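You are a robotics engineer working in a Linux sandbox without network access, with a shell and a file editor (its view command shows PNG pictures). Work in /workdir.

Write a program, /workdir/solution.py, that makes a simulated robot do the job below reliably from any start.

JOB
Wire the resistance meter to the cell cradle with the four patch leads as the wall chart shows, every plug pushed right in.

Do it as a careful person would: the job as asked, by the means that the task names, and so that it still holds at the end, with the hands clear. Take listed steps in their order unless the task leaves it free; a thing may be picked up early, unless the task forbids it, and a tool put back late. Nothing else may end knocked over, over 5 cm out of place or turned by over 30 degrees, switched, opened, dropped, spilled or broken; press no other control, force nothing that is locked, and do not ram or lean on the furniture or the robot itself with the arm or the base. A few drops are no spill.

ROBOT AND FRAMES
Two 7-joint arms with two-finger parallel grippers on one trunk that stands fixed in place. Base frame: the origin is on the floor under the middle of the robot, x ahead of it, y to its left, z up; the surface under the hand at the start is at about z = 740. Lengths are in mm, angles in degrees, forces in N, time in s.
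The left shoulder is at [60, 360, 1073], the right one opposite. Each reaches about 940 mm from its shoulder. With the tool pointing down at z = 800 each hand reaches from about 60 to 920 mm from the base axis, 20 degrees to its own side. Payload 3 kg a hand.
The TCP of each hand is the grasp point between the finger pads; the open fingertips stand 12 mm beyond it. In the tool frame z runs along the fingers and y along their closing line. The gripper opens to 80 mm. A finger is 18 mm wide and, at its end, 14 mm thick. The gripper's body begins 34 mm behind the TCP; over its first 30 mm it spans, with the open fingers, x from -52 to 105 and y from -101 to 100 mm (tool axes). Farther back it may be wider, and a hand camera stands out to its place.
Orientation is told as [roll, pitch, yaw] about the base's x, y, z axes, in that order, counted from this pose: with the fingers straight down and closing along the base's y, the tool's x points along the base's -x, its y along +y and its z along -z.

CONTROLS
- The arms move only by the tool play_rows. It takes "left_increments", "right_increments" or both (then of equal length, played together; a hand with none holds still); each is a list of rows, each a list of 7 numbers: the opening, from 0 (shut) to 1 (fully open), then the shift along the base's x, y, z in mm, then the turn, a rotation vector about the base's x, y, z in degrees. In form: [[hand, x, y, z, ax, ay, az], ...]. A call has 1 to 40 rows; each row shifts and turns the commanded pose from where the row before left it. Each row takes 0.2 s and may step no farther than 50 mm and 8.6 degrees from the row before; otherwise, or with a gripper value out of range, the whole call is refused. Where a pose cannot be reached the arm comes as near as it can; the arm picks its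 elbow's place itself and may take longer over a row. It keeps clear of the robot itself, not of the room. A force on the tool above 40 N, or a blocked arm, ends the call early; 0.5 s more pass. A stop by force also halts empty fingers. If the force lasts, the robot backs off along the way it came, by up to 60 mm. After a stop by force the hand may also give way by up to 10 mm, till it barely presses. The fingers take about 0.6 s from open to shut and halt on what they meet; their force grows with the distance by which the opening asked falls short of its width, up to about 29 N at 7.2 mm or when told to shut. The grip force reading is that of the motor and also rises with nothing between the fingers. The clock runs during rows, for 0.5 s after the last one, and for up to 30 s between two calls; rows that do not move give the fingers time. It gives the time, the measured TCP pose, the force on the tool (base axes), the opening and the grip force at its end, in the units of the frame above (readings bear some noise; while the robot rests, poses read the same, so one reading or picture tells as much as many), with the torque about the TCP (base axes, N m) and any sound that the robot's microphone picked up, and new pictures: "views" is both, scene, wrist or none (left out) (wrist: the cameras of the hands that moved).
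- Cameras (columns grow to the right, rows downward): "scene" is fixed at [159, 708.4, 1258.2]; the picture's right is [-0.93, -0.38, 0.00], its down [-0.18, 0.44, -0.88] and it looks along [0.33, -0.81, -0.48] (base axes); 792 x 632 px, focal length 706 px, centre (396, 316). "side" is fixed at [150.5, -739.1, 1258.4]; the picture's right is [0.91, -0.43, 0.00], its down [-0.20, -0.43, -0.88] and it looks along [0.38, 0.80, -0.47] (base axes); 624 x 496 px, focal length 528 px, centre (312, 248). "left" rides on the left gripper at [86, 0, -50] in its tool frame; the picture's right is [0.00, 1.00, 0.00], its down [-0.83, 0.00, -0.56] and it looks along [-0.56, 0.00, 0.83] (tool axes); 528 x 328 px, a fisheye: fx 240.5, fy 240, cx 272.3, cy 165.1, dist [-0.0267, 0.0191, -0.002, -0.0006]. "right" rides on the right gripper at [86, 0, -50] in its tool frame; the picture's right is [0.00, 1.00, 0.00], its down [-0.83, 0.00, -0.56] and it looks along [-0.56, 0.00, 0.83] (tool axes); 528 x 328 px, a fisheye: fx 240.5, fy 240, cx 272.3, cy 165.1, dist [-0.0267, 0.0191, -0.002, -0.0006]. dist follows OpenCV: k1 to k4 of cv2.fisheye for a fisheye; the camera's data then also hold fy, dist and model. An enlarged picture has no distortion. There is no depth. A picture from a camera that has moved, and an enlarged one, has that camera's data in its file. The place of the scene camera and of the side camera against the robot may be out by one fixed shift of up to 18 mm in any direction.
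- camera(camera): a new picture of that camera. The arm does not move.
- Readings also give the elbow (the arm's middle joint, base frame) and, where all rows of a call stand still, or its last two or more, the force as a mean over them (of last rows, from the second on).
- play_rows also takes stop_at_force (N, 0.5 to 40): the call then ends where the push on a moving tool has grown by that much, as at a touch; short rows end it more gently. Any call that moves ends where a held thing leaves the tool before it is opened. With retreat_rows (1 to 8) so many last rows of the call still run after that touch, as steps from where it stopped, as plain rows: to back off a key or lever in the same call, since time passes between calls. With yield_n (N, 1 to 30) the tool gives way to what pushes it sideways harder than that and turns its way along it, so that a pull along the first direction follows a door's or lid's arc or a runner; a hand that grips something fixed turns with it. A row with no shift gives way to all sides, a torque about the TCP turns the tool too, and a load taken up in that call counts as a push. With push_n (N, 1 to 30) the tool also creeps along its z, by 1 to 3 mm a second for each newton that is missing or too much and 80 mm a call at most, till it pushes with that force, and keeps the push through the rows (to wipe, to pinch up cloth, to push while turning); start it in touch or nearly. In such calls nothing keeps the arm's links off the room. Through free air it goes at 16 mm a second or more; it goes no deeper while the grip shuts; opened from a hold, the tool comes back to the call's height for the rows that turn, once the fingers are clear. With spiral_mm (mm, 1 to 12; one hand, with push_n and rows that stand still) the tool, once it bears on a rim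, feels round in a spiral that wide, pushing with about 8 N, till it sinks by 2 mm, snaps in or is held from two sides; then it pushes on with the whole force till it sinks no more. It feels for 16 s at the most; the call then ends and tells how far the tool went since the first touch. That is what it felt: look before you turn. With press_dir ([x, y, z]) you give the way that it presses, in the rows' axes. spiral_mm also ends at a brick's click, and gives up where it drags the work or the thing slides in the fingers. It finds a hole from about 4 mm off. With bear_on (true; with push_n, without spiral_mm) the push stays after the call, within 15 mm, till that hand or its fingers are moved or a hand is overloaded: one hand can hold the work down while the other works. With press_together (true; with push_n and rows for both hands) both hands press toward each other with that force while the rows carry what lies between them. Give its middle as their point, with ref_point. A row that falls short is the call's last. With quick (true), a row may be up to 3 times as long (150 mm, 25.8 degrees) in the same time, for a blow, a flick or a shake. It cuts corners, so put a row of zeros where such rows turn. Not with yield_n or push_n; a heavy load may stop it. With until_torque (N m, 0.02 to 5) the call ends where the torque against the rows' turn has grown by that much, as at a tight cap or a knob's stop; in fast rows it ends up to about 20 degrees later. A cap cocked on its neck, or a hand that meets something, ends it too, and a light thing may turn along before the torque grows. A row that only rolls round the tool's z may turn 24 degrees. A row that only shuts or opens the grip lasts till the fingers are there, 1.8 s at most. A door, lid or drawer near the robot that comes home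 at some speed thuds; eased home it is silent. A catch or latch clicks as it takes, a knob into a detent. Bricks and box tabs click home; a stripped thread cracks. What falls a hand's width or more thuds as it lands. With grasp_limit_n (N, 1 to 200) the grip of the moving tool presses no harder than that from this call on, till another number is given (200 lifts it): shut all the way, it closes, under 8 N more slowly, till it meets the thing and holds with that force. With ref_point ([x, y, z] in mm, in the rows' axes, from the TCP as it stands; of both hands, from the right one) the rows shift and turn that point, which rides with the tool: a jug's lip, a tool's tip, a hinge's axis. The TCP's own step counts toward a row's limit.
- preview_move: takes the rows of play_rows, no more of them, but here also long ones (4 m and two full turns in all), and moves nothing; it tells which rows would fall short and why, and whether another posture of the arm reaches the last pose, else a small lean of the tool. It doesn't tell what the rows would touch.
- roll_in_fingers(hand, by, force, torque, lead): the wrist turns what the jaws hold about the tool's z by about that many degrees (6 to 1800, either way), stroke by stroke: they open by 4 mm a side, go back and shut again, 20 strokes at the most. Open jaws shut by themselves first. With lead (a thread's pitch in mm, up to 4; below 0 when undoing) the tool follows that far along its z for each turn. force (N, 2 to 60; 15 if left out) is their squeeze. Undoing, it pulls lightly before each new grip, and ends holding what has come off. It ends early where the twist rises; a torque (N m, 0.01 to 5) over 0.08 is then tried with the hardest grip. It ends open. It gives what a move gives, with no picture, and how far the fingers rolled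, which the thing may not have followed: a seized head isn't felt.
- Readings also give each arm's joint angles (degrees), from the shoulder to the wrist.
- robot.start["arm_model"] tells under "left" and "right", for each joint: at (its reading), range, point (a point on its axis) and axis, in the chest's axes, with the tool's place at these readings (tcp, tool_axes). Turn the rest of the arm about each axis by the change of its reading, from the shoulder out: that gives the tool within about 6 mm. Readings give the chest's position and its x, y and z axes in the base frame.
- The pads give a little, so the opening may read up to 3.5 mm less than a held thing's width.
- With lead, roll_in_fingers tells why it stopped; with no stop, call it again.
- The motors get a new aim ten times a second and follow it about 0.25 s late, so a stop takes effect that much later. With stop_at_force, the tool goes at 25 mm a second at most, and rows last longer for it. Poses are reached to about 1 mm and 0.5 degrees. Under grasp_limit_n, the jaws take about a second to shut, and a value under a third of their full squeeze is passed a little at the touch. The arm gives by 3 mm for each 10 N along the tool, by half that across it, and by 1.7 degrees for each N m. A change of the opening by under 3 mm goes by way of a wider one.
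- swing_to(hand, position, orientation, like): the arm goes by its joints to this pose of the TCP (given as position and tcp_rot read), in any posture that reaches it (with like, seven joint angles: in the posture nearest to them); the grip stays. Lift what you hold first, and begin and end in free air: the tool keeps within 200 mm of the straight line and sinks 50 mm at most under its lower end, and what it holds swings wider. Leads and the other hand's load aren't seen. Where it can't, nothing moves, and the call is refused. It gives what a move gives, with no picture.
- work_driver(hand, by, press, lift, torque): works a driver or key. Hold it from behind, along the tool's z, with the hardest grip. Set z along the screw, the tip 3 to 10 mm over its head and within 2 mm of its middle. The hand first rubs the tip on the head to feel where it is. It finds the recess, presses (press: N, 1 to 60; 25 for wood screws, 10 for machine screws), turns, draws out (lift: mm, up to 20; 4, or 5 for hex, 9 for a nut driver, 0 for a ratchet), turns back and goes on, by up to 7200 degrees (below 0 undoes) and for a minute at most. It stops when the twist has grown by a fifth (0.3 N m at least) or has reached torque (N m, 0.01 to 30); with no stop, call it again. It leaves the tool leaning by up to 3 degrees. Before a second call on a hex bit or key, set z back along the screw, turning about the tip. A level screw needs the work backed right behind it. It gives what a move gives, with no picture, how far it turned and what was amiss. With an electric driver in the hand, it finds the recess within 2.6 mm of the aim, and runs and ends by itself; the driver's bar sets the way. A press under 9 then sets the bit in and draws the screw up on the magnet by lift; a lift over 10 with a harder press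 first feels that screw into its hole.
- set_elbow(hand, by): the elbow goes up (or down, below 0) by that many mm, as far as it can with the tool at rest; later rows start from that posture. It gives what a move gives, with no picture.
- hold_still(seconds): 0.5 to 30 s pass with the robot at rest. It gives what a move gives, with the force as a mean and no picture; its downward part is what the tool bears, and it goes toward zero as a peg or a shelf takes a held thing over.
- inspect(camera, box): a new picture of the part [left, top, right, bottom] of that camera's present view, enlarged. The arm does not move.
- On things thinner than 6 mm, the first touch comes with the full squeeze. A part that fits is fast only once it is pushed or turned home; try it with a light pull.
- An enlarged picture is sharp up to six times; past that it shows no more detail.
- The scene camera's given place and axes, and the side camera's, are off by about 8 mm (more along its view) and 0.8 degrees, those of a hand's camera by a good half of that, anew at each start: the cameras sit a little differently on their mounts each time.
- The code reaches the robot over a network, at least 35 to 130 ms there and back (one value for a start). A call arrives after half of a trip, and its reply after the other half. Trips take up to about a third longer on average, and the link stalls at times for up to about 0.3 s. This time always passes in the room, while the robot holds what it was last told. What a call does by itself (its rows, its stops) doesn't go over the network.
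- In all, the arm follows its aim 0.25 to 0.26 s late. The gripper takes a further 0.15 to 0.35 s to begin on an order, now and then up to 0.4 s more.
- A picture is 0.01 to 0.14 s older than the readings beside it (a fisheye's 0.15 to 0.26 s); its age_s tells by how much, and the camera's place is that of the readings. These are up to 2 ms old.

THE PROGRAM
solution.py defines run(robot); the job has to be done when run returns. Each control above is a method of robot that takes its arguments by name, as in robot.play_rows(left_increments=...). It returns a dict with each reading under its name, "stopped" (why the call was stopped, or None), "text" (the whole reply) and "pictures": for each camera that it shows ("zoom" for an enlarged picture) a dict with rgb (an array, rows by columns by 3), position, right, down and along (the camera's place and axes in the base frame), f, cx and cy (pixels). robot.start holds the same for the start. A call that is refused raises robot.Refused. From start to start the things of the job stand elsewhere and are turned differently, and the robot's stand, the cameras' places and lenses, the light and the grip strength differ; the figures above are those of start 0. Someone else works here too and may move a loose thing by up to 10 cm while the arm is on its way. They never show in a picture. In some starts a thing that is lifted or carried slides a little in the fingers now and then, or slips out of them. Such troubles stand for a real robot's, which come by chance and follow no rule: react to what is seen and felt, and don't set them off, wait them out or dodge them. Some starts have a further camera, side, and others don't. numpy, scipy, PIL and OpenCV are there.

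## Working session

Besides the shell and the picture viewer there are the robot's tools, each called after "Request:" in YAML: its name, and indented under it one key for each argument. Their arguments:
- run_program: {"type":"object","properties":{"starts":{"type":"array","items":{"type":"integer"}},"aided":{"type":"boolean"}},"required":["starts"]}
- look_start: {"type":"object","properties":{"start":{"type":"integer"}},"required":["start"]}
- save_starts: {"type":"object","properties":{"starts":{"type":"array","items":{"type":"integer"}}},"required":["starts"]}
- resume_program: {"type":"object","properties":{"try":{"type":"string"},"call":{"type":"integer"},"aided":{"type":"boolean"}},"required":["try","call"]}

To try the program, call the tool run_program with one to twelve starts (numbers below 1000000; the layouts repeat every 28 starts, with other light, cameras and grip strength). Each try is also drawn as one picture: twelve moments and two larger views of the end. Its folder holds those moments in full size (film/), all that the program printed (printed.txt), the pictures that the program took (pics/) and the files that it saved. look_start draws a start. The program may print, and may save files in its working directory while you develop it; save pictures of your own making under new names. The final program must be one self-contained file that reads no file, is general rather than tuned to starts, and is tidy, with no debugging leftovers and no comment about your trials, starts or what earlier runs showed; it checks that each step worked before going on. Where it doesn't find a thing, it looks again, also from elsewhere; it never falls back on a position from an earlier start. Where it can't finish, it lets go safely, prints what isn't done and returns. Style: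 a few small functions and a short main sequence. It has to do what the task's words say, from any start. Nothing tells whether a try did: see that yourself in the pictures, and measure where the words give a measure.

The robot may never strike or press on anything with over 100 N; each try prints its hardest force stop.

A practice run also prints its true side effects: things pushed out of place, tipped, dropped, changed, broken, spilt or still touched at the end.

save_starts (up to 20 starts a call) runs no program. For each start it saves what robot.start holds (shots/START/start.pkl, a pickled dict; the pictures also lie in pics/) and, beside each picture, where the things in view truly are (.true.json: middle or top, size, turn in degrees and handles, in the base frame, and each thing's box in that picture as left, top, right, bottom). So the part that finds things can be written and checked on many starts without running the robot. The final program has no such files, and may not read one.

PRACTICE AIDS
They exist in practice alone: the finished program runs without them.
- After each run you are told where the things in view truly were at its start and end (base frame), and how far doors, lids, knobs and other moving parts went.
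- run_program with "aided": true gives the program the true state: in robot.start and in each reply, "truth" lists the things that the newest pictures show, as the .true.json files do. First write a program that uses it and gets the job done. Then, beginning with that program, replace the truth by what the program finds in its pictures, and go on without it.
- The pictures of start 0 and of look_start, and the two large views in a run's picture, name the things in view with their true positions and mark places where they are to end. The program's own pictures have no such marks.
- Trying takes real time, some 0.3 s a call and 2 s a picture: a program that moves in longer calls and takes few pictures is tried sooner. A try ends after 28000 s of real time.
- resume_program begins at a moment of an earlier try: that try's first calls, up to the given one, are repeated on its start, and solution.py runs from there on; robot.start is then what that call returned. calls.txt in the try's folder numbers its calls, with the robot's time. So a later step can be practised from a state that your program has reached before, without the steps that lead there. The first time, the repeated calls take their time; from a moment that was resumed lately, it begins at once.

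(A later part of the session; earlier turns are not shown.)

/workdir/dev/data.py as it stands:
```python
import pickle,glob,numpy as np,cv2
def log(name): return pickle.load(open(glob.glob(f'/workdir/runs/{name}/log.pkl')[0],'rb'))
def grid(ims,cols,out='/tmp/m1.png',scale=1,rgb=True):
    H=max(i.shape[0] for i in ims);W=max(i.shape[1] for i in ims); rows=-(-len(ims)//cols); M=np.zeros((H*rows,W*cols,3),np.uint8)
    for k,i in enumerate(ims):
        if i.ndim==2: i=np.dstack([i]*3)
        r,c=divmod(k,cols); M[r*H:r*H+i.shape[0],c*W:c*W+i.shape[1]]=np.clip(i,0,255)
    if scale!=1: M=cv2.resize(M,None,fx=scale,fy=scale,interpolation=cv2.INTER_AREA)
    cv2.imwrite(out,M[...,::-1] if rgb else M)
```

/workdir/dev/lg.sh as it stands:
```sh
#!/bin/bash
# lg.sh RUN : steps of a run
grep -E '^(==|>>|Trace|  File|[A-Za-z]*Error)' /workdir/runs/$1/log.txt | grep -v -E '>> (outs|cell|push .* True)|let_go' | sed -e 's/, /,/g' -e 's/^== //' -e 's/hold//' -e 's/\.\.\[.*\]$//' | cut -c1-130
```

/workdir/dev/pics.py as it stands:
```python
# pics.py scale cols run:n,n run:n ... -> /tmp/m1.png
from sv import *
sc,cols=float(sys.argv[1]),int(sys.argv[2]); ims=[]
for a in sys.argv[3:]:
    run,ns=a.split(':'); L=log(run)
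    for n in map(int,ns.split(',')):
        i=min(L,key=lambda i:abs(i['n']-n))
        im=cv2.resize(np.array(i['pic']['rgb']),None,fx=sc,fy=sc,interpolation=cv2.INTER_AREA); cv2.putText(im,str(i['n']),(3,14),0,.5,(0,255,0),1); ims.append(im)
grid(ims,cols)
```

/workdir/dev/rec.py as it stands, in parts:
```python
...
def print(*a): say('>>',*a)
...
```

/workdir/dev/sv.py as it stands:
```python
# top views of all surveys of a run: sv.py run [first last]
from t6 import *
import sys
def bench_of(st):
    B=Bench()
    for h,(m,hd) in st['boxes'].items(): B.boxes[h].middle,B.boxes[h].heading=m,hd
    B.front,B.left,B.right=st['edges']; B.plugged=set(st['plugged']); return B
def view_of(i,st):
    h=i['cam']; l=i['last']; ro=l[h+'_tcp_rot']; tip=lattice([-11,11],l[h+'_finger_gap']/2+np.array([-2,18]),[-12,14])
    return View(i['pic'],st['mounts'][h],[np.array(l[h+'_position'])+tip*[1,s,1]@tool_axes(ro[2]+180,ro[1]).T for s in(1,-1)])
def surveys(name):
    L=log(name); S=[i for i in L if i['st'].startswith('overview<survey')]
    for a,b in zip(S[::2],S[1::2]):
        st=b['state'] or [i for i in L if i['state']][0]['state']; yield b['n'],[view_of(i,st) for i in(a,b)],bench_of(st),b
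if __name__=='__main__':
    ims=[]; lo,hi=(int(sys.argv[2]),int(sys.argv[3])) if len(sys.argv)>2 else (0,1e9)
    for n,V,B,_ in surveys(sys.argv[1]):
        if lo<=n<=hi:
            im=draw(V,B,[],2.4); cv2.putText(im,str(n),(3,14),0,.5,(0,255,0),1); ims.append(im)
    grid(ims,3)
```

Request:
run_program:
  starts: [2,44,45,29,33,34,36,37,40,41,46,31]
  aided: true

```text
start 2: the program ran to its end; ended at 845 s after 339 calls; force stops 1, the hardest at 40 N; side effects: none; picture: runs/026_start2/film.png
truly, at the start (base frame, mm): red patch lead middle [354.0, 74.0, 742.0]; red banana plug middle [304.0, 327.0, 746.0], turned -1.0 degrees; red banana plug middle [380.0, -178.0, 746.0], turned -14.0 degrees; yellow patch lead middle [294.0, -15.0, 742.0]; yellow banana plug middle [296.0, 243.0, 746.0], turned 0.0 degrees; yellow banana plug middle [289.0, -275.0, 746.0], turned -1.0 degrees; blue patch lead middle [431.0, -47.0, 742.0]; blue banana plug middle [443.0, 212.0, 746.0], turned -3.0 degrees; blue banana plug middle [415.0, -306.0, 746.0], turned -3.0 degrees; black patch lead middle [335.0, 63.0, 744.0]; black banana plug middle [378.0, 316.0, 746.0], turned -5.0 degrees; black banana plug middle [265.0, -186.0, 746.0], turned 163.0 degrees; cell cradle middle [516.0, -117.0, 795.0], turned -90.0 degrees; resistance meter middle [535.0, 120.0, 797.0], turned -90.0 degrees; blue relay middle [513.0, -393.0, 773.0], turned -90.0 degrees; blue relay middle [463.0, -393.0, 773.0], turned -90.0 degrees
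truly, at the end (base frame, mm): red patch lead middle [387.0, 25.0, 762.0]; red banana plug middle [474.0, 174.0, 785.0], turned -89.0 degrees; red banana plug middle [474.0, -171.0, 785.0], turned -91.0 degrees; yellow patch lead middle [411.0, 7.0, 761.0]; yellow banana plug middle [474.0, 138.0, 785.0], turned -89.0 degrees; yellow banana plug middle [474.0, -135.0, 785.0], turned 92.0 degrees; blue patch lead middle [351.0, -20.0, 766.0]; blue banana plug middle [474.0, 102.0, 785.0], turned 87.0 degrees; blue banana plug middle [474.0, -99.0, 785.0], turned 90.0 degrees; black patch lead middle [349.0, 23.0, 765.0]; black banana plug middle [474.0, 66.0, 785.0], turned 91.0 degrees; black banana plug middle [474.0, -63.0, 785.0], turned -90.0 degrees; resistance meter middle [535.0, 120.0, 797.0], turned -90.0 degrees; cell cradle middle [536.0, -117.0, 795.0], turned -90.0 degrees; red blade fuse middle [420.0, -393.0, 765.0], turned -90.0 degrees; blue relay middle [463.0, -393.0, 773.0], turned -90.0 degrees

start 44: the program ran to its end; ended at 747 s after 293 calls; force stops 0; side effects: none; picture: runs/026_start44/film.png
truly, at the start (base frame, mm): red patch lead middle [400.0, 10.0, 742.0]; red banana plug middle [402.0, 269.0, 746.0], turned -1.0 degrees; red banana plug middle [394.0, -249.0, 746.0], turned -1.0 degrees; yellow patch lead middle [292.0, -66.0, 742.0]; yellow banana plug middle [285.0, 193.0, 746.0], turned 1.0 degrees; yellow banana plug middle [296.0, -325.0, 746.0], turned 1.0 degrees; blue patch lead middle [460.0, -94.0, 742.0]; blue banana plug middle [430.0, 163.0, 746.0], turned 6.0 degrees; blue banana plug middle [487.0, -351.0, 746.0], turned 6.0 degrees; black patch lead middle [337.0, -14.0,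 742.0]; black banana plug middle [330.0, 244.0, 746.0], turned 1.0 degrees; black banana plug middle [340.0, -274.0, 746.0], turned 1.0 degrees; resistance meter middle [535.0, 70.0, 797.0], turned -90.0 degrees; blue relay middle [513.0, -443.0, 773.0], turned -90.0 degrees; blue relay middle [463.0, -443.0, 773.0], turned -90.0 degrees; cell cradle middle [509.0, -147.0, 795.0], turned -92.0 degrees
truly, at the end (base frame, mm): red patch lead middle [366.0, -42.0, 758.0]; red banana plug middle [474.0, 124.0, 785.0], turned -89.0 degrees; red banana plug middle [474.0, -203.0, 785.0], turned 91.0 degrees; yellow patch lead middle [351.0, -49.0, 760.0]; yellow banana plug middle [474.0, 88.0, 785.0], turned -89.0 degrees; yellow banana plug middle [475.0, -167.0, 785.0], turned 91.0 degrees; blue patch lead middle [344.0, -54.0, 760.0]; blue banana plug middle [474.0, 52.0, 785.0], turned -90.0 degrees; blue banana plug middle [475.0, -131.0, 785.0], turned 90.0 degrees; black patch lead middle [355.0, -68.0, 760.0]; black banana plug middle [474.0, 16.0, 785.0], turned -89.0 degrees; black banana plug middle [474.0, -95.0, 785.0], turned -91.0 degrees; cell cradle middle [536.0, -149.0, 795.0], turned -90.0 degrees; resistance meter middle [535.0, 70.0, 797.0], turned -90.0 degrees; red blade fuse middle [420.0, -443.0, 765.0], turned -90.0 degrees; orange blade fuse middle [383.0, -443.0, 765.0], turned -90.0 degrees

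start 45: the program ran to its end; ended at 855 s after 339 calls; force stops 0; side effects: none; picture: runs/026_start45/film.png
truly, at the start (base frame, mm): red patch lead middle [421.0, 86.0, 742.0]; red banana plug middle [442.0, 344.0, 746.0], turned -5.0 degrees; red banana plug middle [396.0, -172.0, 746.0], turned -5.0 degrees; yellow patch lead middle [355.0, 120.0, 742.0]; yellow banana plug middle [397.0, 373.0, 746.0], turned -9.0 degrees; yellow banana plug middle [320.0, -133.0, 746.0], turned -1.0 degrees; blue patch lead middle [468.0, -62.0, 743.0]; blue banana plug middle [400.0, 183.0, 746.0], turned 27.0 degrees; blue banana plug middle [499.0, -318.0, 746.0], turned 6.0 degrees; black patch lead middle [309.0, -1.0, 744.0]; black banana plug middle [338.0, 249.0, 746.0], turned -1.0 degrees; black banana plug middle [306.0, -248.0, 746.0], turned 17.0 degrees; resistance meter middle [535.0, 120.0, 797.0], turned -90.0 degrees; cell cradle middle [493.0, -127.0, 795.0], turned -90.0 degrees; blue relay middle [513.0, -393.0, 773.0], turned -90.0 degrees
truly, at the end (base frame, mm): red patch lead middle [377.0, 0.0, 761.0]; red banana plug middle [474.0, 174.0, 785.0], turned -89.0 degrees; red banana plug middle [475.0, -179.0, 785.0], turned -92.0 degrees; yellow patch lead middle [385.0, -30.0, 757.0]; yellow banana plug middle [474.0, 138.0, 785.0], turned -89.0 degrees; yellow banana plug middle [475.0, -143.0, 785.0], turned 91.0 degrees; blue patch lead middle [347.0, 19.0, 766.0]; blue banana plug middle [474.0, 102.0, 785.0], turned -90.0 degrees; blue banana plug middle [474.0, -107.0, 785.0], turned -90.0 degrees; black patch lead middle [340.0, -9.0, 760.0]; black banana plug middle [474.0, 66.0, 785.0], turned -90.0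 degrees; black banana plug middle [474.0, -71.0, 785.0], turned 91.0 degrees; resistance meter middle [535.0, 120.0, 797.0], turned -90.0 degrees; cell cradle middle [536.0, -125.0, 795.0], turned -90.0 degrees; red blade fuse middle [420.0, -393.0, 765.0], turned -90.0 degrees; orange blade fuse middle [383.0, -393.0, 765.0], turned -90.0 degrees

start 29: the program ran to its end; ended at 752 s after 286 calls; force stops 0; side effects: none; picture: runs/026_start29/film.png
truly, at the start (base frame, mm): red patch lead middle [426.0, 15.0, 743.0]; red banana plug middle [396.0, 271.0, 746.0], turned 6.0 degrees; red banana plug middle [476.0, -237.0, 746.0], turned 17.0 degrees; yellow patch lead middle [287.0, 1.0, 742.0]; yellow banana plug middle [279.0, 259.0, 746.0], turned 1.0 degrees; yellow banana plug middle [291.0, -259.0, 746.0], turned 1.0 degrees; blue patch lead middle [455.0, -98.0, 742.0]; blue banana plug middle [461.0, 161.0, 746.0], turned -2.0 degrees; blue banana plug middle [445.0, -357.0, 746.0], turned -2.0 degrees; black patch lead middle [323.0, -83.0, 742.0]; black banana plug middle [293.0, 174.0, 746.0], turned 9.0 degrees; black banana plug middle [349.0, -341.0, 746.0], turned 6.0 degrees; cell cradle middle [535.0, -180.0, 795.0], turned -90.0 degrees; resistance meter middle [535.0, 70.0, 797.0], turned -90.0 degrees; blue relay middle [513.0, -443.0, 773.0], turned -90.0 degrees; blue relay middle [463.0, -443.0, 773.0], turned -90.0 degrees
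truly, at the end (base frame, mm): red patch lead middle [375.0, -63.0, 763.0]; red banana plug middle [474.0, 124.0, 785.0], turned -90.0 degrees; red banana plug middle [475.0, -234.0, 785.0], turned -90.0 degrees; yellow patch lead middle [357.0, -63.0, 756.0]; yellow banana plug middle [474.0, 88.0, 785.0], turned -89.0 degrees; yellow banana plug middle [475.0, -198.0, 785.0], turned -94.0 degrees; blue patch lead middle [348.0, -72.0, 761.0]; blue banana plug middle [474.0, 52.0, 785.0], turned -88.0 degrees; blue banana plug middle [475.0, -162.0, 785.0], turned 90.0 degrees; black patch lead middle [350.0, -84.0, 757.0]; black banana plug middle [474.0, 16.0, 785.0], turned -90.0 degrees; black banana plug middle [474.0, -126.0, 785.0], turned 91.0 degrees; cell cradle middle [536.0, -180.0, 795.0], turned -90.0 degrees; resistance meter middle [535.0, 70.0, 797.0], turned -90.0 degrees; red blade fuse middle [420.0, -443.0, 765.0], turned -90.0 degrees; blue relay middle [463.0, -443.0, 773.0], turned -90.0 degrees

start 33: the program ran to its end; ended at 845 s after 311 calls; force stops 1, the hardest at 40 N; side effects: none; picture: runs/026_start33/film.png
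truly, at the start (base frame, mm): red patch lead middle [463.0, 16.0, 742.0]; red banana plug middle [470.0, 275.0, 746.0], turned -2.0 degrees; red banana plug middle [452.0, -243.0, 746.0], turned -2.0 degrees; yellow patch lead middle [341.0, 56.0, 743.0]; yellow banana plug middle [381.0, 306.0, 746.0], turned -1.0 degrees; yellow banana plug middle [283.0, -194.0, 746.0], turned -12.0 degrees; blue patch lead middle [357.0, -19.0, 742.0]; blue banana plug middle [298.0, 232.0, 746.0], turned 12.0 degrees; blue banana plug middle [412.0, -272.0, 746.0], turned 13.0 degrees; black patch lead middle [420.0, -88.0, 742.0]; black banana plug middle [409.0, 170.0, 746.0], turned 2.0 degrees; black banana plug middle [427.0, -347.0, 746.0], turned 2.0 degrees; cell cradle middle [535.0, -180.0, 795.0], turned -90.0 degrees; resistance meter middle [535.0, 70.0, 797.0], turned -90.0 degrees; blue relay middle [513.0, -443.0, 773.0], turned -90.0 degrees; blue relay middle [463.0, -443.0, 773.0], turned -90.0 degrees
truly, at the end (base frame, mm): red patch lead middle [374.0, -63.0, 767.0]; red banana plug middle [474.0, 125.0, 785.0], turned -90.0 degrees; red banana plug middle [474.0, -234.0, 785.0], turned 88.0 degrees; yellow patch lead middle [358.0, -69.0, 758.0]; yellow banana plug middle [474.0, 88.0, 785.0], turned -87.0 degrees; yellow banana plug middle [474.0, -198.0, 785.0], turned -93.0 degrees; blue patch lead middle [380.0, -31.0, 758.0]; blue banana plug middle [474.0, 53.0, 785.0], turned 90.0 degrees; blue banana plug middle [474.0, -162.0, 785.0], turned 92.0 degrees; black patch lead middle [346.0, -75.0, 759.0]; black banana plug middle [474.0, 17.0, 785.0], turned 89.0 degrees; black banana plug middle [474.0, -126.0, 785.0], turned 90.0 degrees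; cell cradle middle [535.0, -180.0, 795.0], turned -90.0 degrees; resistance meter middle [535.0, 70.0, 797.0], turned -90.0 degrees; red blade fuse middle [420.0, -443.0, 765.0], turned -90.0 degrees; orange blade fuse middle [383.0, -443.0, 765.0], turned -90.0 degrees

start 34: the program ran to its end; ended at 803 s after 331 calls; force stops 0; side effects: none; picture: runs/026_start34/film.png
truly, at the start (base frame, mm): red patch lead middle [400.0, -72.0, 742.0]; red banana plug middle [398.0, 187.0, 746.0], turned 0.0 degrees; red banana plug middle [399.0, -331.0, 746.0], turned 0.0 degrees; yellow patch lead middle [353.0, 20.0, 743.0]; yellow banana plug middle [384.0, 274.0, 746.0], turned -7.0 degrees; yellow banana plug middle [313.0, -233.0, 746.0], turned -13.0 degrees; blue patch lead middle [496.0, 49.0, 742.0]; blue banana plug middle [539.0, 304.0, 746.0], turned -10.0 degrees; blue banana plug middle [450.0, -207.0, 746.0], turned -10.0 degrees; black patch lead middle [331.0, -59.0, 743.0]; black banana plug middle [335.0, 199.0, 746.0], turned -2.0 degrees; black banana plug middle [321.0, -316.0, 746.0], turned -3.0 degrees; cell cradle middle [535.0, -180.0, 795.0], turned -90.0 degrees; resistance meter middle [535.0, 70.0, 798.0], turned -90.0 degrees; blue relay middle [463.0, -443.0, 773.0], turned -90.0 degrees; blue relay middle [513.0, -443.0, 773.0], turned -90.0 degrees
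truly, at the end (base frame, mm): red patch lead middle [375.0, -66.0, 762.0]; red banana plug middle [472.0, 123.0, 785.0], turned -89.0 degrees; red banana plug middle [475.0, -234.0, 785.0], turned 91.0 degrees; yellow patch lead middle [403.0, -34.0, 765.0]; yellow banana plug middle [473.0, 87.0, 785.0], turned -88.0 degrees; yellow banana plug middle [474.0, -198.0, 785.0], turned 90.0 degrees; blue patch lead middle [348.0, -55.0, 759.0]; blue banana plug middle [473.0, 51.0, 785.0], turned 87.0 degrees; blue banana plug middle [474.0, -162.0, 785.0], turned 90.0 degrees; black patch lead middle [389.0, -71.0, 756.0]; black banana plug middle [474.0, 15.0, 785.0], turned -90.0 degrees; black banana plug middle [474.0, -126.0, 785.0], turned 91.0 degrees; cell cradle middle [536.0, -180.0, 795.0], turned -90.0 degrees; resistance meter middle [534.0, 70.0, 797.0], turned -89.0 degrees; red blade fuse middle [420.0, -443.0, 765.0], turned -90.0 degrees; blue relay middle [463.0, -443.0, 773.0], turned -90.0 degrees

start 36: the program ran to its end; ended at 996 s after 414 calls; force stops 0; side effects: none; picture: runs/026_start36/film.png
truly, at the start (base frame, mm): red patch lead middle [400.0, 70.0, 742.0]; red banana plug middle [416.0, 328.0, 746.0], turned -4.0 degrees; red banana plug middle [380.0, -189.0, 746.0], turned -4.0 degrees; yellow patch lead middle [281.0, 56.0, 742.0]; yellow banana plug middle [283.0, 314.0, 746.0], turned -1.0 degrees; yellow banana plug middle [275.0, -204.0, 746.0], turned -1.0 degrees; blue patch lead middle [467.0, -24.0, 742.0]; blue banana plug middle [433.0, 232.0, 746.0], turned 7.0 degrees; blue banana plug middle [496.0, -281.0, 746.0], turned 14.0 degrees; black patch lead middle [349.0, -38.0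, 742.0]; black banana plug middle [342.0, 220.0, 746.0], turned 1.0 degrees; black banana plug middle [352.0, -297.0, 746.0], turned 1.0 degrees; resistance meter middle [535.0, 120.0, 797.0], turned -90.0 degrees; cell cradle middle [502.0, -118.0, 795.0], turned -81.0 degrees; blue relay middle [513.0, -393.0, 773.0], turned -90.0 degrees; blue relay middle [463.0, -393.0, 773.0], turned -90.0 degrees
truly, at the end (base frame, mm): red patch lead middle [376.0, 4.0, 758.0]; red banana plug middle [474.0, 174.0, 785.0], turned -88.0 degrees; red banana plug middle [474.0, -172.0, 785.0], turned -91.0 degrees; yellow patch lead middle [353.0, 1.0, 761.0]; yellow banana plug middle [474.0, 138.0, 785.0], turned -90.0 degrees; yellow banana plug middle [474.0, -136.0, 785.0], turned -90.0 degrees; blue patch lead middle [346.0, 19.0, 765.0]; blue banana plug middle [474.0, 102.0, 785.0], turned -90.0 degrees; blue banana plug middle [474.0, -100.0, 785.0], turned -90.0 degrees; black patch lead middle [385.0, -17.0, 761.0]; black banana plug middle [474.0, 66.0, 785.0], turned -90.0 degrees; black banana plug middle [474.0, -64.0, 785.0], turned 92.0 degrees; resistance meter middle [535.0, 120.0, 797.0], turned -90.0 degrees; cell cradle middle [535.0, -118.0, 795.0], turned -90.0 degrees; red blade fuse middle [420.0, -393.0, 765.0], turned -90.0 degrees; orange blade fuse middle [383.0, -393.0, 765.0], turned -90.0 degrees

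start 37: the program ran to its end; ended at 1321 s after 675 calls; force stops 0; side effects: kw red lead a on the floor; kw red lead b on the floor; picture: runs/026_start37/film.png
truly, at the start (base frame, mm): red patch lead middle [499.0, 50.0, 743.0]; red banana plug middle [502.0, 306.0, 746.0], turned -1.0 degrees; red banana plug middle [489.0, -206.0, 746.0], turned 1.0 degrees; yellow patch lead middle [411.0, 63.0, 742.0]; yellow banana plug middle [398.0, 321.0, 746.0], turned 3.0 degrees; yellow banana plug middle [421.0, -196.0, 746.0], turned 3.0 degrees; blue patch lead middle [558.0, 112.0, 742.0]; blue banana plug middle [555.0, 371.0, 746.0], turned 0.0 degrees; blue banana plug middle [557.0, -147.0, 746.0], turned 0.0 degrees; black patch lead middle [499.0, 29.0, 742.0]; black banana plug middle [439.0, 281.0, 746.0], turned 12.0 degrees; black banana plug middle [554.0, -225.0, 746.0], turned 12.0 degrees; resistance meter middle [635.0, 170.0, 797.0], turned -90.0 degrees; cell cradle middle [635.0, -80.0, 795.0], turned -90.0 degrees; blue relay middle [563.0, -343.0, 773.0], turned -90.0 degrees; red blade fuse middle [520.0, -343.0, 765.0], turned -90.0 degrees
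truly, at the end (base frame, mm): red patch lead middle [173.0, -169.0, 49.0]; red banana plug middle [332.0, -278.0, 6.0], turned -95.0 degrees; red banana plug middle [168.0, -2.0, 27.0], turned -4.0 degrees; yellow patch lead middle [477.0, 16.0, 757.0]; yellow banana plug middle [574.0, 188.0, 785.0], turned -89.0 degrees; yellow banana plug middle [574.0, -98.0, 785.0], turned 91.0 degrees; blue patch lead middle [448.0, 31.0, 758.0]; blue banana plug middle [574.0, 152.0, 785.0], turned -90.0 degrees; blue banana plug middle [574.0, -61.0, 785.0], turned -90.0 degrees; black patch lead middle [457.0, 9.0, 758.0]; black banana plug middle [574.0, 116.0, 785.0], turned -90.0 degrees; black banana plug middle [574.0, -26.0, 785.0], turned -91.0 degrees; orange blade fuse middle [483.0, -343.0, 765.0], turned -90.0 degrees; controller module middle [422.0, -376.0, 762.0], turned -90.0 degrees; red blade fuse middle [520.0, -343.0, 765.0], turned -90.0 degrees; resistance meter middle [635.0, 170.0, 797.0], turned -90.0 degrees

start 40: the program ran to its end; ended at 1107 s after 454 calls; force stops 0; side effects: none; picture: runs/026_start40/film.png
truly, at the start (base frame, mm): red patch lead middle [357.0, 136.0, 742.0]; red banana plug middle [324.0, 393.0, 746.0], turned 7.0 degrees; red banana plug middle [387.0, -121.0, 746.0], turned 7.0 degrees; yellow patch lead middle [283.0, 23.0, 742.0]; yellow banana plug middle [277.0, 282.0, 746.0], turned 1.0 degrees; yellow banana plug middle [286.0, -236.0, 746.0], turned 1.0 degrees; blue patch lead middle [463.0, 24.0, 742.0]; blue banana plug middle [451.0, 282.0, 746.0], turned 2.0 degrees; blue banana plug middle [472.0, -235.0, 746.0], turned 3.0 degrees; black patch lead middle [416.0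, 64.0, 742.0]; black banana plug middle [420.0, 323.0, 746.0], turned -1.0 degrees; black banana plug middle [409.0, -195.0, 746.0], turned -1.0 degrees; cell cradle middle [499.0, -58.0, 795.0], turned -95.0 degrees; resistance meter middle [535.0, 170.0, 797.0], turned -90.0 degrees; blue relay middle [513.0, -343.0, 773.0], turned -90.0 degrees; blue relay middle [463.0, -343.0, 773.0], turned -90.0 degrees
truly, at the end (base frame, mm): red patch lead middle [395.0, 48.0, 758.0]; red banana plug middle [474.0, 224.0, 785.0], turned -90.0 degrees; red banana plug middle [474.0, -113.0, 785.0], turned -91.0 degrees; yellow patch lead middle [357.0, 62.0, 759.0]; yellow banana plug middle [474.0, 188.0, 785.0], turned -89.0 degrees; yellow banana plug middle [474.0, -77.0, 785.0], turned 90.0 degrees; blue patch lead middle [360.0, 60.0, 761.0]; blue banana plug middle [474.0, 152.0, 785.0], turned -90.0 degrees; blue banana plug middle [474.0, -41.0, 785.0], turned -90.0 degrees; black patch lead middle [415.0, 77.0, 757.0]; black banana plug middle [474.0, 116.0, 785.0], turned -90.0 degrees; black banana plug middle [474.0, -5.0, 785.0], turned -90.0 degrees; resistance meter middle [535.0, 170.0, 797.0], turned -90.0 degrees; red blade fuse middle [420.0, -343.0, 765.0], turned -90.0 degrees; blue relay middle [463.0, -343.0, 773.0], turned -90.0 degrees; orange blade fuse middle [383.0, -343.0, 765.0], turned -90.0 degrees

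start 41: the program ran to its end; ended at 1404 s after 579 calls; force stops 1, the hardest at 40 N; side effects: none; picture: runs/026_start41/film.png
truly, at the start (base frame, mm): red patch lead middle [406.0, 71.0, 742.0]; red banana plug middle [425.0, 329.0, 746.0], turned -5.0 degrees; red banana plug middle [383.0, -187.0, 746.0], turned -5.0 degrees; yellow patch lead middle [331.0, 75.0, 742.0]; yellow banana plug middle [369.0, 325.0, 746.0], turned -10.0 degrees; yellow banana plug middle [300.0, -174.0, 746.0], turned 6.0 degrees; blue patch lead middle [429.0, -60.0, 742.0]; blue banana plug middle [435.0, 199.0, 746.0], turned -2.0 degrees; blue banana plug middle [419.0, -319.0, 746.0], turned -2.0 degrees; black patch lead middle [318.0, -32.0, 743.0]; black banana plug middle [282.0, 225.0, 746.0], turned 8.0 degrees; black banana plug middle [354.0, -289.0, 746.0], turned 8.0 degrees; resistance meter middle [535.0, 120.0, 797.0], turned -90.0 degrees; cell cradle middle [500.0, -129.0, 795.0], turned -91.0 degrees; blue relay middle [513.0, -393.0, 773.0], turned -90.0 degrees; blue relay middle [463.0, -393.0, 773.0], turned -90.0 degrees
truly, at the end (base frame, mm): red patch lead middle [378.0, -6.0, 758.0]; red banana plug middle [472.0, 176.0, 785.0], turned -89.0 degrees; red banana plug middle [475.0, -184.0, 785.0], turned 93.0 degrees; yellow patch lead middle [367.0, -23.0, 759.0]; yellow banana plug middle [471.0, 140.0, 785.0], turned -90.0 degrees; yellow banana plug middle [474.0, -148.0, 785.0], turned 91.0 degrees; blue patch lead middle [348.0, 21.0, 765.0]; blue banana plug middle [471.0, 104.0, 785.0], turned -92.0 degrees; blue banana plug middle [474.0, -112.0, 785.0], turned -90.0 degrees; black patch lead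 middle [339.0, -10.0, 759.0]; black banana plug middle [471.0, 68.0, 785.0], turned -90.0 degrees; black banana plug middle [474.0, -76.0, 785.0], turned 91.0 degrees; resistance meter middle [532.0, 122.0, 797.0], turned -91.0 degrees; cell cradle middle [536.0, -130.0, 795.0], turned -90.0 degrees; red blade fuse middle [420.0, -393.0, 765.0], turned -90.0 degrees; orange blade fuse middle [383.0, -393.0, 765.0], turned -90.0 degrees

start 46: the program ran to its end; ended at 1315 s after 523 calls; force stops 0; side effects: none; picture: runs/026_start46/film.png
truly, at the start (base frame, mm): red patch lead middle [337.0, 54.0, 742.0]; red banana plug middle [336.0, 308.0, 746.0], turned -2.0 degrees; red banana plug middle [374.0, -191.0, 746.0], turned -8.0 degrees; yellow patch lead middle [285.0, 2.0, 742.0]; yellow banana plug middle [278.0, 261.0, 746.0], turned 1.0 degrees; yellow banana plug middle [289.0, -257.0, 746.0], turned 1.0 degrees; blue patch lead middle [485.0, -90.0, 742.0]; blue banana plug middle [425.0, 161.0, 746.0], turned 13.0 degrees; blue banana plug middle [542.0, -343.0, 746.0], turned 19.0 degrees; black patch lead middle [377.0, 44.0, 743.0]; black banana plug middle [415.0, 299.0, 746.0], turned -9.0 degrees; black banana plug middle [334.0, -211.0, 746.0], turned -5.0 degrees; resistance meter middle [535.0, 70.0, 797.0], turned -90.0 degrees; blue relay middle [513.0, -443.0, 773.0], turned -90.0 degrees; cell cradle middle [535.0, -180.0, 795.0], turned -90.0 degrees; blue relay middle [463.0, -443.0, 773.0], turned -90.0 degrees
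truly, at the end (base frame, mm): red patch lead middle [402.0, -35.0, 772.0]; red banana plug middle [474.0, 124.0, 785.0], turned 89.0 degrees; red banana plug middle [474.0, -232.0, 785.0], turned -91.0 degrees; yellow patch lead middle [358.0, -39.0, 756.0]; yellow banana plug middle [474.0, 88.0, 785.0], turned -88.0 degrees; yellow banana plug middle [474.0, -197.0, 785.0], turned 91.0 degrees; blue patch lead middle [410.0, -23.0, 758.0]; blue banana plug middle [474.0, 52.0, 785.0], turned -90.0 degrees; blue banana plug middle [474.0, -161.0, 785.0], turned -90.0 degrees; black patch lead middle [387.0, -45.0, 760.0]; black banana plug middle [474.0, 16.0, 785.0], turned -90.0 degrees; black banana plug middle [474.0, -125.0, 785.0], turned 90.0 degrees; cell cradle middle [535.0, -179.0, 795.0], turned -90.0 degrees; resistance meter middle [535.0, 70.0, 797.0], turned -90.0 degrees; red blade fuse middle [420.0, -443.0, 765.0], turned -90.0 degrees; blue relay middle [463.0, -443.0, 773.0], turned -90.0 degrees

start 31: the program ran to its end; ended at 1136 s after 444 calls; force stops 0; side effects: none; picture: runs/026_start31/film.png
truly, at the start (base frame, mm): red patch lead middle [418.0, -80.0, 745.0]; red banana plug middle [380.0, 173.0, 746.0], turned -4.0 degrees; red banana plug middle [463.0, -334.0, 746.0], turned -169.0 degrees; yellow patch lead middle [409.0, 15.0, 742.0]; yellow banana plug middle [426.0, 270.0, 746.0], turned 2.0 degrees; yellow banana plug middle [403.0, -241.0, 746.0], turned 7.0 degrees; blue patch lead middle [428.0, -51.0, 744.0]; blue banana plug middle [443.0, 197.0, 746.0], turned 7.0 degrees; blue banana plug middle [430.0, -298.0, 746.0], turned 14.0 degrees; black patch lead middle [347.0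, -69.0, 742.0]; black banana plug middle [343.0, 190.0, 746.0], turned 0.0 degrees; black banana plug middle [346.0, -328.0, 746.0], turned 0.0 degrees; resistance meter middle [535.0, 70.0, 797.0], turned -90.0 degrees; cell cradle middle [535.0, -180.0, 795.0], turned -90.0 degrees; blue relay middle [513.0, -443.0, 773.0], turned -90.0 degrees; blue relay middle [463.0, -443.0, 773.0], turned -90.0 degrees
truly, at the end (base frame, mm): red patch lead middle [378.0, -49.0, 760.0]; red banana plug middle [474.0, 124.0, 785.0], turned -90.0 degrees; red banana plug middle [474.0, -234.0, 785.0], turned -90.0 degrees; yellow patch lead middle [397.0, -39.0, 776.0]; yellow banana plug middle [474.0, 88.0, 785.0], turned 90.0 degrees; yellow banana plug middle [474.0, -198.0, 785.0], turned -90.0 degrees; blue patch lead middle [345.0, -70.0, 765.0]; blue banana plug middle [474.0, 52.0, 785.0], turned -90.0 degrees; blue banana plug middle [474.0, -162.0, 785.0], turned -90.0 degrees; black patch lead middle [340.0, -65.0, 759.0]; black banana plug middle [474.0, 16.0, 785.0], turned -90.0 degrees; black banana plug middle [474.0, -126.0, 785.0], turned 91.0 degrees; cell cradle middle [535.0, -180.0, 795.0], turned -90.0 degrees; resistance meter middle [535.0, 70.0, 797.0], turned -90.0 degrees; red blade fuse middle [420.0, -443.0, 765.0], turned -90.0 degrees; orange blade fuse middle [383.0, -443.0, 765.0], turned -90.0 degrees
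```

```bash
cd /workdir/dev; for s in 37 41 46 31; do echo "--- $s"; ./lg.sh 026_start$s | uniq -c | cut -c1-120; done; grep -h "push again" /workdir/runs/026*/log.txt | tr '\n' ' '
```

```text
--- 37
      1 #28 plug_in (yellow,left,[399,317,756,93,34],s=0,o20)
      1 #52 plug_in (yellow,right,[423,-219,756,-68,34],s=0,o20)
      4 >> the cradle has been moved
      1 #120 shift_plug (red,left,[503,309,753,90,0],s=13,o20) [398,257,793,100,0]
     11 >> the cradle has been moved
      1 #264 shift_plug (black,left,[440,282,755,103,15],s=527,o20) [416,-170,1275,90,-29]
      1 >> the cradle has been moved
      1 #305 plug_in (black,left,[407,315,756,78,34],s=0,o20)
      2 >> the cradle has been moved
      1 #359 plug_in (black,right,[400,-191,756,-56,34],s=0,o20)
     10 >> the cradle has been moved
      1 #504 shift_plug (blue,left,[556,375,755,90,15],s=527,o20) [436,-200,1275,90,-29]
      1 #534 plug_in (blue,left,[434,291,756,85,34],s=0,o20)
      1 >> push meter False 6.3
      1 #554 press_again left blue 3
      1 >> push again 6.699065700144327
      1 >> push again 0.8985402831351396
      1 >> the cradle has been moved
      1 #595 plug_in (blue,right,[451,-210,756,-49,34],s=0,o20)
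      6 >> the cradle has been moved
      1 >> Not done: [('meter','red'),('cradle','red')]
--- 41
      1 #24 touch right cradle [410,-130,782,-1,34]
      1 #44 plug_in (black,right,[353,-278,756,-84,34],s=0,o20)
      1 #68 plug_in (black,left,[285,226,756,115,34],s=0,o20)
      1 #91 plug_in (yellow,left,[368,319,756,80,34],s=0,o20)
      1 #115 plug_in (yellow,right,[298,-166,756,-82,34],s=0,o20)
      1 #138 shift_plug (blue,right,[418,-319,755,-92,15],s=527,o20) [335,200,1275,-90,-29]
      1 #161 plug_in (blue,right,[323,-287,756,-58,34],s=0,o20)
      1 #185 plug_in (blue,left,[361,221,756,48,34],s=0,o20)
      1 #209 shift_plug (red,left,[425,329,755,86,15],s=13,o20) [337,287,795,100,15]
      1 #228 unhook meter (red,right,[370,-183,753,-94,0],s=13,o44) [325,-182,793,-90,0]
      1 #236 touch left meter [449,168,849,90,-8]
      1 #260 press_again left blue 2.5
      1 >> push again 4.801261696525743
      1 >> push again 0.8003321276910603
      1 #284 unhook meter (red,right,[324,-181,755,-91,15],s=13,o20) [325,-182,795,-90,15]
      1 #292 touch left meter [447,169,849,90,-8]
      1 #316 unhook meter (red,right,[326,-204,752,-86,0],s=-10,o20) [335,-205,792,-90,0]
      1 #323 touch left meter [447,169,849,90,-8]
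      1 #347 unhook meter (red,right,[335,-206,752,-88,0],s=-10,o20) [335,-205,792,-90,0]
      1 #354 touch left meter [448,169,849,90,-8]
      1 #378 plug_in (red,left,[337,286,756,116,34],s=0,o20)
      1 #400 unhook meter (red,right,[324,-210,755,-126,15],s=13,o20) [337,-242,795,-100,15]
      1 #408 touch left meter [447,170,849,90,-8]
      1 #427 unhook meter (red,right,[335,-244,755,-104,15],s=13,o20) [337,-242,795,-100,15]
      1 #435 touch left meter [447,170,849,90,-8]
      1 #454 unhook meter (red,right,[340,-270,754,-88,15],s=-10,o20) [333,-280,794,-100,15]
      1 #460 touch left meter [447,170,849,90,-8]
      1 #479 unhook meter (red,right,[333,-281,754,-99,15],s=-10,o20) [333,-280,794,-100,15]
      1 #486 touch left meter [447,170,849,90,-8]
      1 #505 unhook meter (red,right,[342,-216,752,-95,0],s=54,o20) [334,-217,842,-100,0]
      1 #511 touch left meter [447,170,849,90,-8]
      1 #531 unhook meter (red,right,[331,-218,752,-96,0],s=54,o20) [334,-217,841,-100,0]
      1 #537 touch left meter [447,170,849,90,-8]
      1 #556 plug_in (red,right,[328,-254,756,-100,34],s=0,o20)
--- 46
      1 #28 unhook cradle (blue,right,[516,-358,755,-77,15],s=5,o76) [336,-310,795,-100,15]
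      1 #36 touch left cradle [483,-132,849,90,-8]
      1 #68 plug_in (yellow,left,[276,254,756,92,34],s=0,o20)
      1 #95 press_again left yellow 4.0
      1 >> push again 1.2043949709688506
      1 #114 plug_in (yellow,right,[288,-274,756,-58,34],s=0,o20)
      1 #141 plug_in (black,left,[401,293,756,82,34],s=0,o44)
      1 #169 press_again left yellow 5.0
      1 >> push again 0.2999940224370173
      1 #191 unplug left black
      1 #213 shift_plug (blue,left,[419,171,755,104,-15],s=5,o32) [302,176,795,60,-15]
      1 #240 plug_in (blue,right,[337,-298,756,-112,34],s=0,o20)
      1 #262 plug_in (blue,left,[269,199,756,116,34],s=0,o20)
      1 #286 shift_plug (black,right,[328,-181,753,-96,0],s=527,o20) [325,380,1273,-90,-44]
      1 #308 shift_plug (black,left,[333,350,758,52,30],s=5,o20) [335,385,798,90,30]
      1 #327 plug_in (black,left,[334,352,756,57,34],s=0,o20)
      1 >> push meter False 2.5
      1 #347 press_again left black 3
      1 >> push again 0.2987314849453492
      1 #361 shift_plug (black,right,[327,-113,757,-113,15],s=13,o20) [337,-287,797,-100,15]
      1 >> the black plug is not where it was
      1 #370 shift_plug (black,right,[328,-109,758,-118,30],s=5,o20) [336,-295,798,-100,30]
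      1 #388 plug_in (black,right,[337,-282,756,-121,34],s=0,o20)
      1 >> push cradle False 3.8
      1 #409 press_again right black 3
      1 >> push again 0.5720928359724478
      1 #423 shift_plug (red,left,[337,303,755,92,15],s=527,o20) [335,-290,1275,90,-29]
      1 #444 press_again left blue 2.5
      1 >> push again 0.19999601495799257
      1 #459 plug_in (red,left,[334,197,756,76,34],s=0,o20)
      1 >> push meter False 8.5
      1 #478 press_again left red 3
      1 >> push again 8.203624225753154
      1 >> push again 0.29999402243696044
      1 #500 plug_in (red,right,[318,-255,756,-79,34],s=0,o20)
--- 31
      1 #28 plug_in (black,right,[348,-320,756,-92,34],s=0,o20)
      1 #52 plug_in (black,left,[347,184,756,106,34],s=0,o20)
      1 #76 shift_plug (red,right,[437,-346,755,-80,15],s=5,o76) [338,-310,795,-100,15]
      1 #95 plug_in (red,right,[341,-295,756,-120,34],s=0,o20)
      1 #118 plug_in (red,left,[363,169,756,97,34],s=0,o44)
      1 #141 shift_plug (yellow,left,[427,271,755,92,15],s=13,o20) [339,227,795,100,15]
      1 #160 plug_in (yellow,left,[341,227,756,124,34],s=0,o20)
      1 #184 unplug left yellow
      1 #198 plug_in (yellow,left,[336,201,756,40,34],s=0,o20)
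      1 #220 unplug left yellow
      1 #235 plug_in (yellow,left,[336,202,756,48,34],s=0,o20)
      1 #258 unplug left yellow
      1 #273 plug_in (yellow,left,[337,203,756,52,34],s=0,o20)
      1 #295 unplug left yellow
      1 #309 shift_plug (yellow,left,[342,207,755,50,15],s=527,o20) [327,-290,1275,90,-29]
      1 #330 plug_in (yellow,left,[333,195,756,93,34],s=0,o20)
      1 #354 plug_in (yellow,right,[320,-213,756,-83,34],s=0,o20)
      1 #377 shift_plug (blue,left,[423,194,755,96,-15],s=527,o60) [327,-305,1275,90,-59]
      1 #398 plug_in (blue,right,[319,-316,756,-87,34],s=0,o20)
      1 #421 plug_in (blue,left,[315,200,756,54,34],s=0,o20)
>> push again 6.298196745976028 >> push again 0.2991897248128194 >> push again 8.299393187140941 >> push again 0.39940200225438416 >> push again 10.200133280929334 >> push again 3.3999101239329947 >> push again 0.5004923943891559 >> push again 0.60457140073782 >> push again 0.5015903308878191 >> push again 6.699065700144327 >> push again 0.8985402831351396 >> push again 0.6994406036451244 >> push again 0.30109318715966654 >> push again 0.6043817858916506 >> push again 0.897791032548149 >> push again 4.801261696525743 >> push again 0.8003321276910603 >> push again 2.0003849111921 >> push again 1.3032639363552199 >> push again 1.2043949709688506 >> push again 0.2999940224370173 >> push again 0.2987314849453492 >> push again 0.5720928359724478 >> push again 0.19999601495799257 >> push again 8.203624225753154 >> push again 0.29999402243696044 
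```

```bash
cd /workdir/dev; grep -E "^>> cell" /workdir/runs/026_start37/log.txt | tr '\n' ' '; echo; sed -n '/#120 shift_plug/,/#14[0-9] let_go/p' /workdir/runs/026_start37/log.txt | cut -c1-170 | head -40; python3 - <<'EOF'
from data import *
L=log('026_start37'); last=None
for i in L:
    r=[t['centre'] for t in (i['truth'] or []) if t['name']=='red banana plug']
    if r and str(r)!=last: print(i['n'],i['st'],r); last=str(r)
EOF
```

```text
>> cell 14.8 >> cell 15.3 >> cell 14.0 >> cell 14.3 >> cell 15.0 >> cell 14.6 >> cell 13.4 >> cell 14.1 >> cell 14.5 >> cell 14.6 >> cell 14.4 >> cell 15.0 >> cell 15.1 >> cell 14.1 >> cell 15.2 >> cell 15.5 >> cell 2.8 >> cell 15.1 >> cell 15.1 >> cell 2.9 >> cell 13.9 >> cell 13.9 >> cell 15.1 >> cell 14.6 >> cell 14.9 >> cell 14.8 >> cell 15.1 >> cell 15.1 >> cell 13.5 >> cell 14.8 >> cell 2.2 >> cell 2.3 >> cell 14.7 >> cell 1.7 >> cell 15.1 >> cell 14.2 >> cell 14.4 >> cell 13.0 >> cell 14.7 >> cell 15.1 
== #120 shift_plug hold(red,left,[503, 309, 753, 90, 0],s=13,o20) [398, 257, 793, 100, 0]..[398, 257, 753, 100, 0]
#121 t252 r [399.4,-610.7,950.8] h-60 l20 F[0,-1,1] g79.8 q[-12,-16,-29,160,-44,21,-122] e1396 work_with<take<shift_plug  
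#122 t256 l [503.8,307.4,828.6] h89 l0 F[0,0,0] g60.2 q[20,12,-12,147,7,21,-89] e1365 travel<take<shift_plug  
#123 t258 l [503.3,307.9,806.0] h89 l0 F[0,0,0] g60.2 q[19,16,-11,147,9,18,-91] e1353 travel<take<shift_plug  
#124 pic left take<shift_plug
#125 t261 l [502.9,306.3,766.8] h89 l0 F[0,0,0] g20.0 q[16,23,-7,145,12,12,-94] e1332 take<shift_plug  
#126 t262 l [503.0,306.3,767.9] h89 l0 F[0,0,0] g20.0 q[16,23,-7,145,12,12,-94] e1333 take<shift_plug  
#127 t265 l [502.9,305.3,752.8] h89 l0 F[0,0,0] g20.0 q[15,26,-5,144,13,10,-94] e1321 take<shift_plug  
#128 t266 l [502.9,305.3,752.8] h88 l0 F[0,0,0] g11.0 q[15,26,-5,144,13,10,-94] e1322 grip<take<shift_plug  
#129 t268 l [502.9,305.3,752.7] h88 l0 F[0,0,0] g10.7 q[15,26,-5,144,13,10,-94] e1322 grip<take<shift_plug  
#130 t270 l [502.7,304.9,798.5] h88 l0 F[0,0,0] g10.7 q[18,17,-9,147,9,16,-91] e1349 carry<lay_down<shift_plug  
#131 t279 l [398.2,256.5,888.0] h100 l0 F[0,0,0] g10.7 q[26,-12,-10,164,-4,27,-60] e1402 travel<carry<lay_down  
#132 t284 l [398.6,256.4,790.9] h100 l0 F[0,0,0] g10.7 q[25,10,-6,162,9,7,-70] e1369 travel<carry<lay_down  
#133 t286 l [398.4,256.5,780.9] h100 l0 F[0,0,0] g10.7 q[23,13,-4,162,10,5,-71] e1362 lay_down<shift_plug  
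#134 t287 l [398.3,256.5,766.4] h100 l0 F[-1,0,-1] g10.7 q[21,16,-2,161,11,3,-72] e1354 put_down<lay_down<shift_plug  
#135 t289 l [398.7,256.1,752.6] h100 l-0 F[0,0,1] g10.7 q[20,20,0,160,12,0,-72] e1344 put_down<lay_down<shift_plug  
#136 t290 l [398.7,256.1,752.6] h100 l-0 F[0,0,0] g19.4 q[20,20,0,160,12,0,-72] e1344 grip<put_down<lay_down  
#137 t291 l [398.0,256.3,801.9] h100 l-0 F[0,1,0] g19.4 q[26,8,-7,163,7,9,-68] e1376 put_down<lay_down<shift_plug  
#138 t296 l [404.9,199.2,998.4] h-0 l14 F[0,0,0] g79.9 q[41,-30,-16,163,-25,36,-135] e1386 look_down<overview<survey  
#139 t299 r [404.3,-200.1,999.8] h-0 l14 F[0,1,0] g79.8 q[36,-30,-12,163,-20,36,-139] e1388 look_down<overview<survey  
#140 pic left overview<survey
#141 pic right overview<survey
>> cell 15.0
>> the cradle has been moved
== #141 let_go
3 overview<spot_cradle<calibrate [[502.0, 306.0, 746.0], [489.0, -206.0, 746.0]]
140 overview<survey [[394.0, 262.0, 746.0], [488.0, -163.0, 746.0]]
279 lay_down<shift_plug [[332.0, -278.0, 6.0], [175.0, -3.0, 27.0]]
336 sight_sockets<find_again [[332.0, -278.0, 6.0], [174.0, -3.0, 27.0]]
370 plug_in [[332.0, -278.0, 6.0], [174.0, -2.0, 27.0]]
394 overview<survey [[332.0, -278.0, 6.0], [173.0, -2.0, 27.0]]
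467 sight_sockets<find_again [[332.0, -278.0, 6.0], [172.0, -2.0, 27.0]]
519 lay_down<shift_plug [[332.0, -278.0, 6.0], [171.0, -2.0, 27.0]]
575 overview<survey [[332.0, -278.0, 6.0], [170.0, -2.0, 27.0]]
606 plug_in [[332.0, -278.0, 6.0], [169.0, -2.0, 27.0]]
659 sight_sockets<find_again [[332.0, -278.0, 6.0], [168.0, -2.0, 27.0]]
```

```bash
cd /workdir/dev; sed -n '/#264 shift_plug/,/#29[0-9] let_go/p' /workdir/runs/026_start37/log.txt | cut -c1-170 | head -24; python3 pics.py 0.62 3 026_start37:27,28,120,263,264,279
```

```text
== #264 shift_plug hold(black,left,[440, 282, 755, 103, 15],s=527,o20) [416, -170, 1275, 90, -29]..[416, 322, 755, 90, 15]
#265 t495 r [399.6,-608.9,949.8] h-60 l20 F[1,1,0] g79.8 q[-12,-16,-29,160,-44,20,-121] e1397 work_with<take<shift_plug  
#266 t499 l [440.6,281.9,807.2] h103 l15 F[0,0,0] g60.0 q[22,11,-8,152,-27,27,-39] e1369 travel<take<shift_plug  
#267 pic left take<shift_plug
#268 t502 l [440.5,281.9,767.4] h102 l15 F[0,0,0] g20.1 q[22,19,-10,150,-30,21,-35] e1349 take<shift_plug  
#269 t503 l [439.5,282.5,770.5] h102 l15 F[0,0,0] g20.1 q[22,18,-9,150,-30,21,-36] e1348 take<shift_plug  
#270 t506 l [439.3,282.8,756.0] h102 l15 F[0,0,0] g20.1 q[23,21,-10,149,-31,19,-34] e1341 take<shift_plug  
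#271 t508 l [439.3,282.9,755.5] h102 l15 F[0,0,0] g11.2 q[23,21,-10,149,-31,19,-34] e1335 grip<take<shift_plug  
#272 t509 l [439.3,282.9,755.6] h102 l15 F[0,0,0] g10.6 q[23,21,-10,149,-31,19,-34] e1335 grip<take<shift_plug  
#273 t511 l [438.9,282.2,798.2] h102 l15 F[0,0,-1] g10.6 q[22,13,-8,152,-28,25,-38] e1364 carry<lay_down<shift_plug  
#274 t532 l [414.9,329.3,1272.9] h90 l-29 F[0,0,0] g10.6 q[26,-40,-25,126,13,88,-84] e1364 travel<carry<lay_down ['heard: thud, thud'] 
#275 t540 l [416.1,-142.4,1217.5] h90 l-23 F[1,-1,0] g10.6 q[41,-1,10,105,17,59,-46] e1391 lay_down<shift_plug  
#276 t549 l [415.7,285.6,863.5] h90 l14 F[-1,0,0] g10.6 q[14,-4,0,160,-27,30,-52] e1394 lay_down<shift_plug  
#277 t551 l [415.2,322.0,783.5] h90 l15 F[0,0,0] g10.6 q[11,13,-6,157,-48,18,-38] e1363 lay_down<shift_plug  
#278 t555 r [403.7,-199.4,998.6] h-0 l14 F[0,0,0] g79.8 q[36,-30,-11,163,-20,36,-138] e1386 look_down<lay_down<shift_plug  
#279 pic right lay_down<shift_plug
#280 t556 l [415.4,322.5,767.8] h90 l15 F[-1,0,1] g10.6 q[12,16,-8,155,-52,16,-35] e1352 put_down<lay_down<shift_plug  
#281 t558 l [415.9,321.9,755.2] h90 l15 F[0,1,4] g10.6 q[13,19,-9,154,-55,14,-32] e1344 put_down<lay_down<shift_plug  STOP  F changed by as much as was asked; the command
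#282 t559 l [415.9,321.9,755.2] h90 l15 F[0,0,-1] g19.4 q[13,19,-9,154,-55,14,-32] e1344 grip<put_down<lay_down  
#283 t560 l [415.8,322.3,805.1] h90 l15 F[1,1,0] g19.4 q[10,8,-4,158,-43,21,-43] e1374 put_down<lay_down<shift_plug  
#284 t564 l [404.9,199.8,999.3] h0 l14 F[0,0,0] g79.6 q[37,-30,-12,163,-21,35,-138] e1388 look_down<overview<survey  
#285 pic left overview<survey
#286 pic right overview<survey
>> cell 15.5
```

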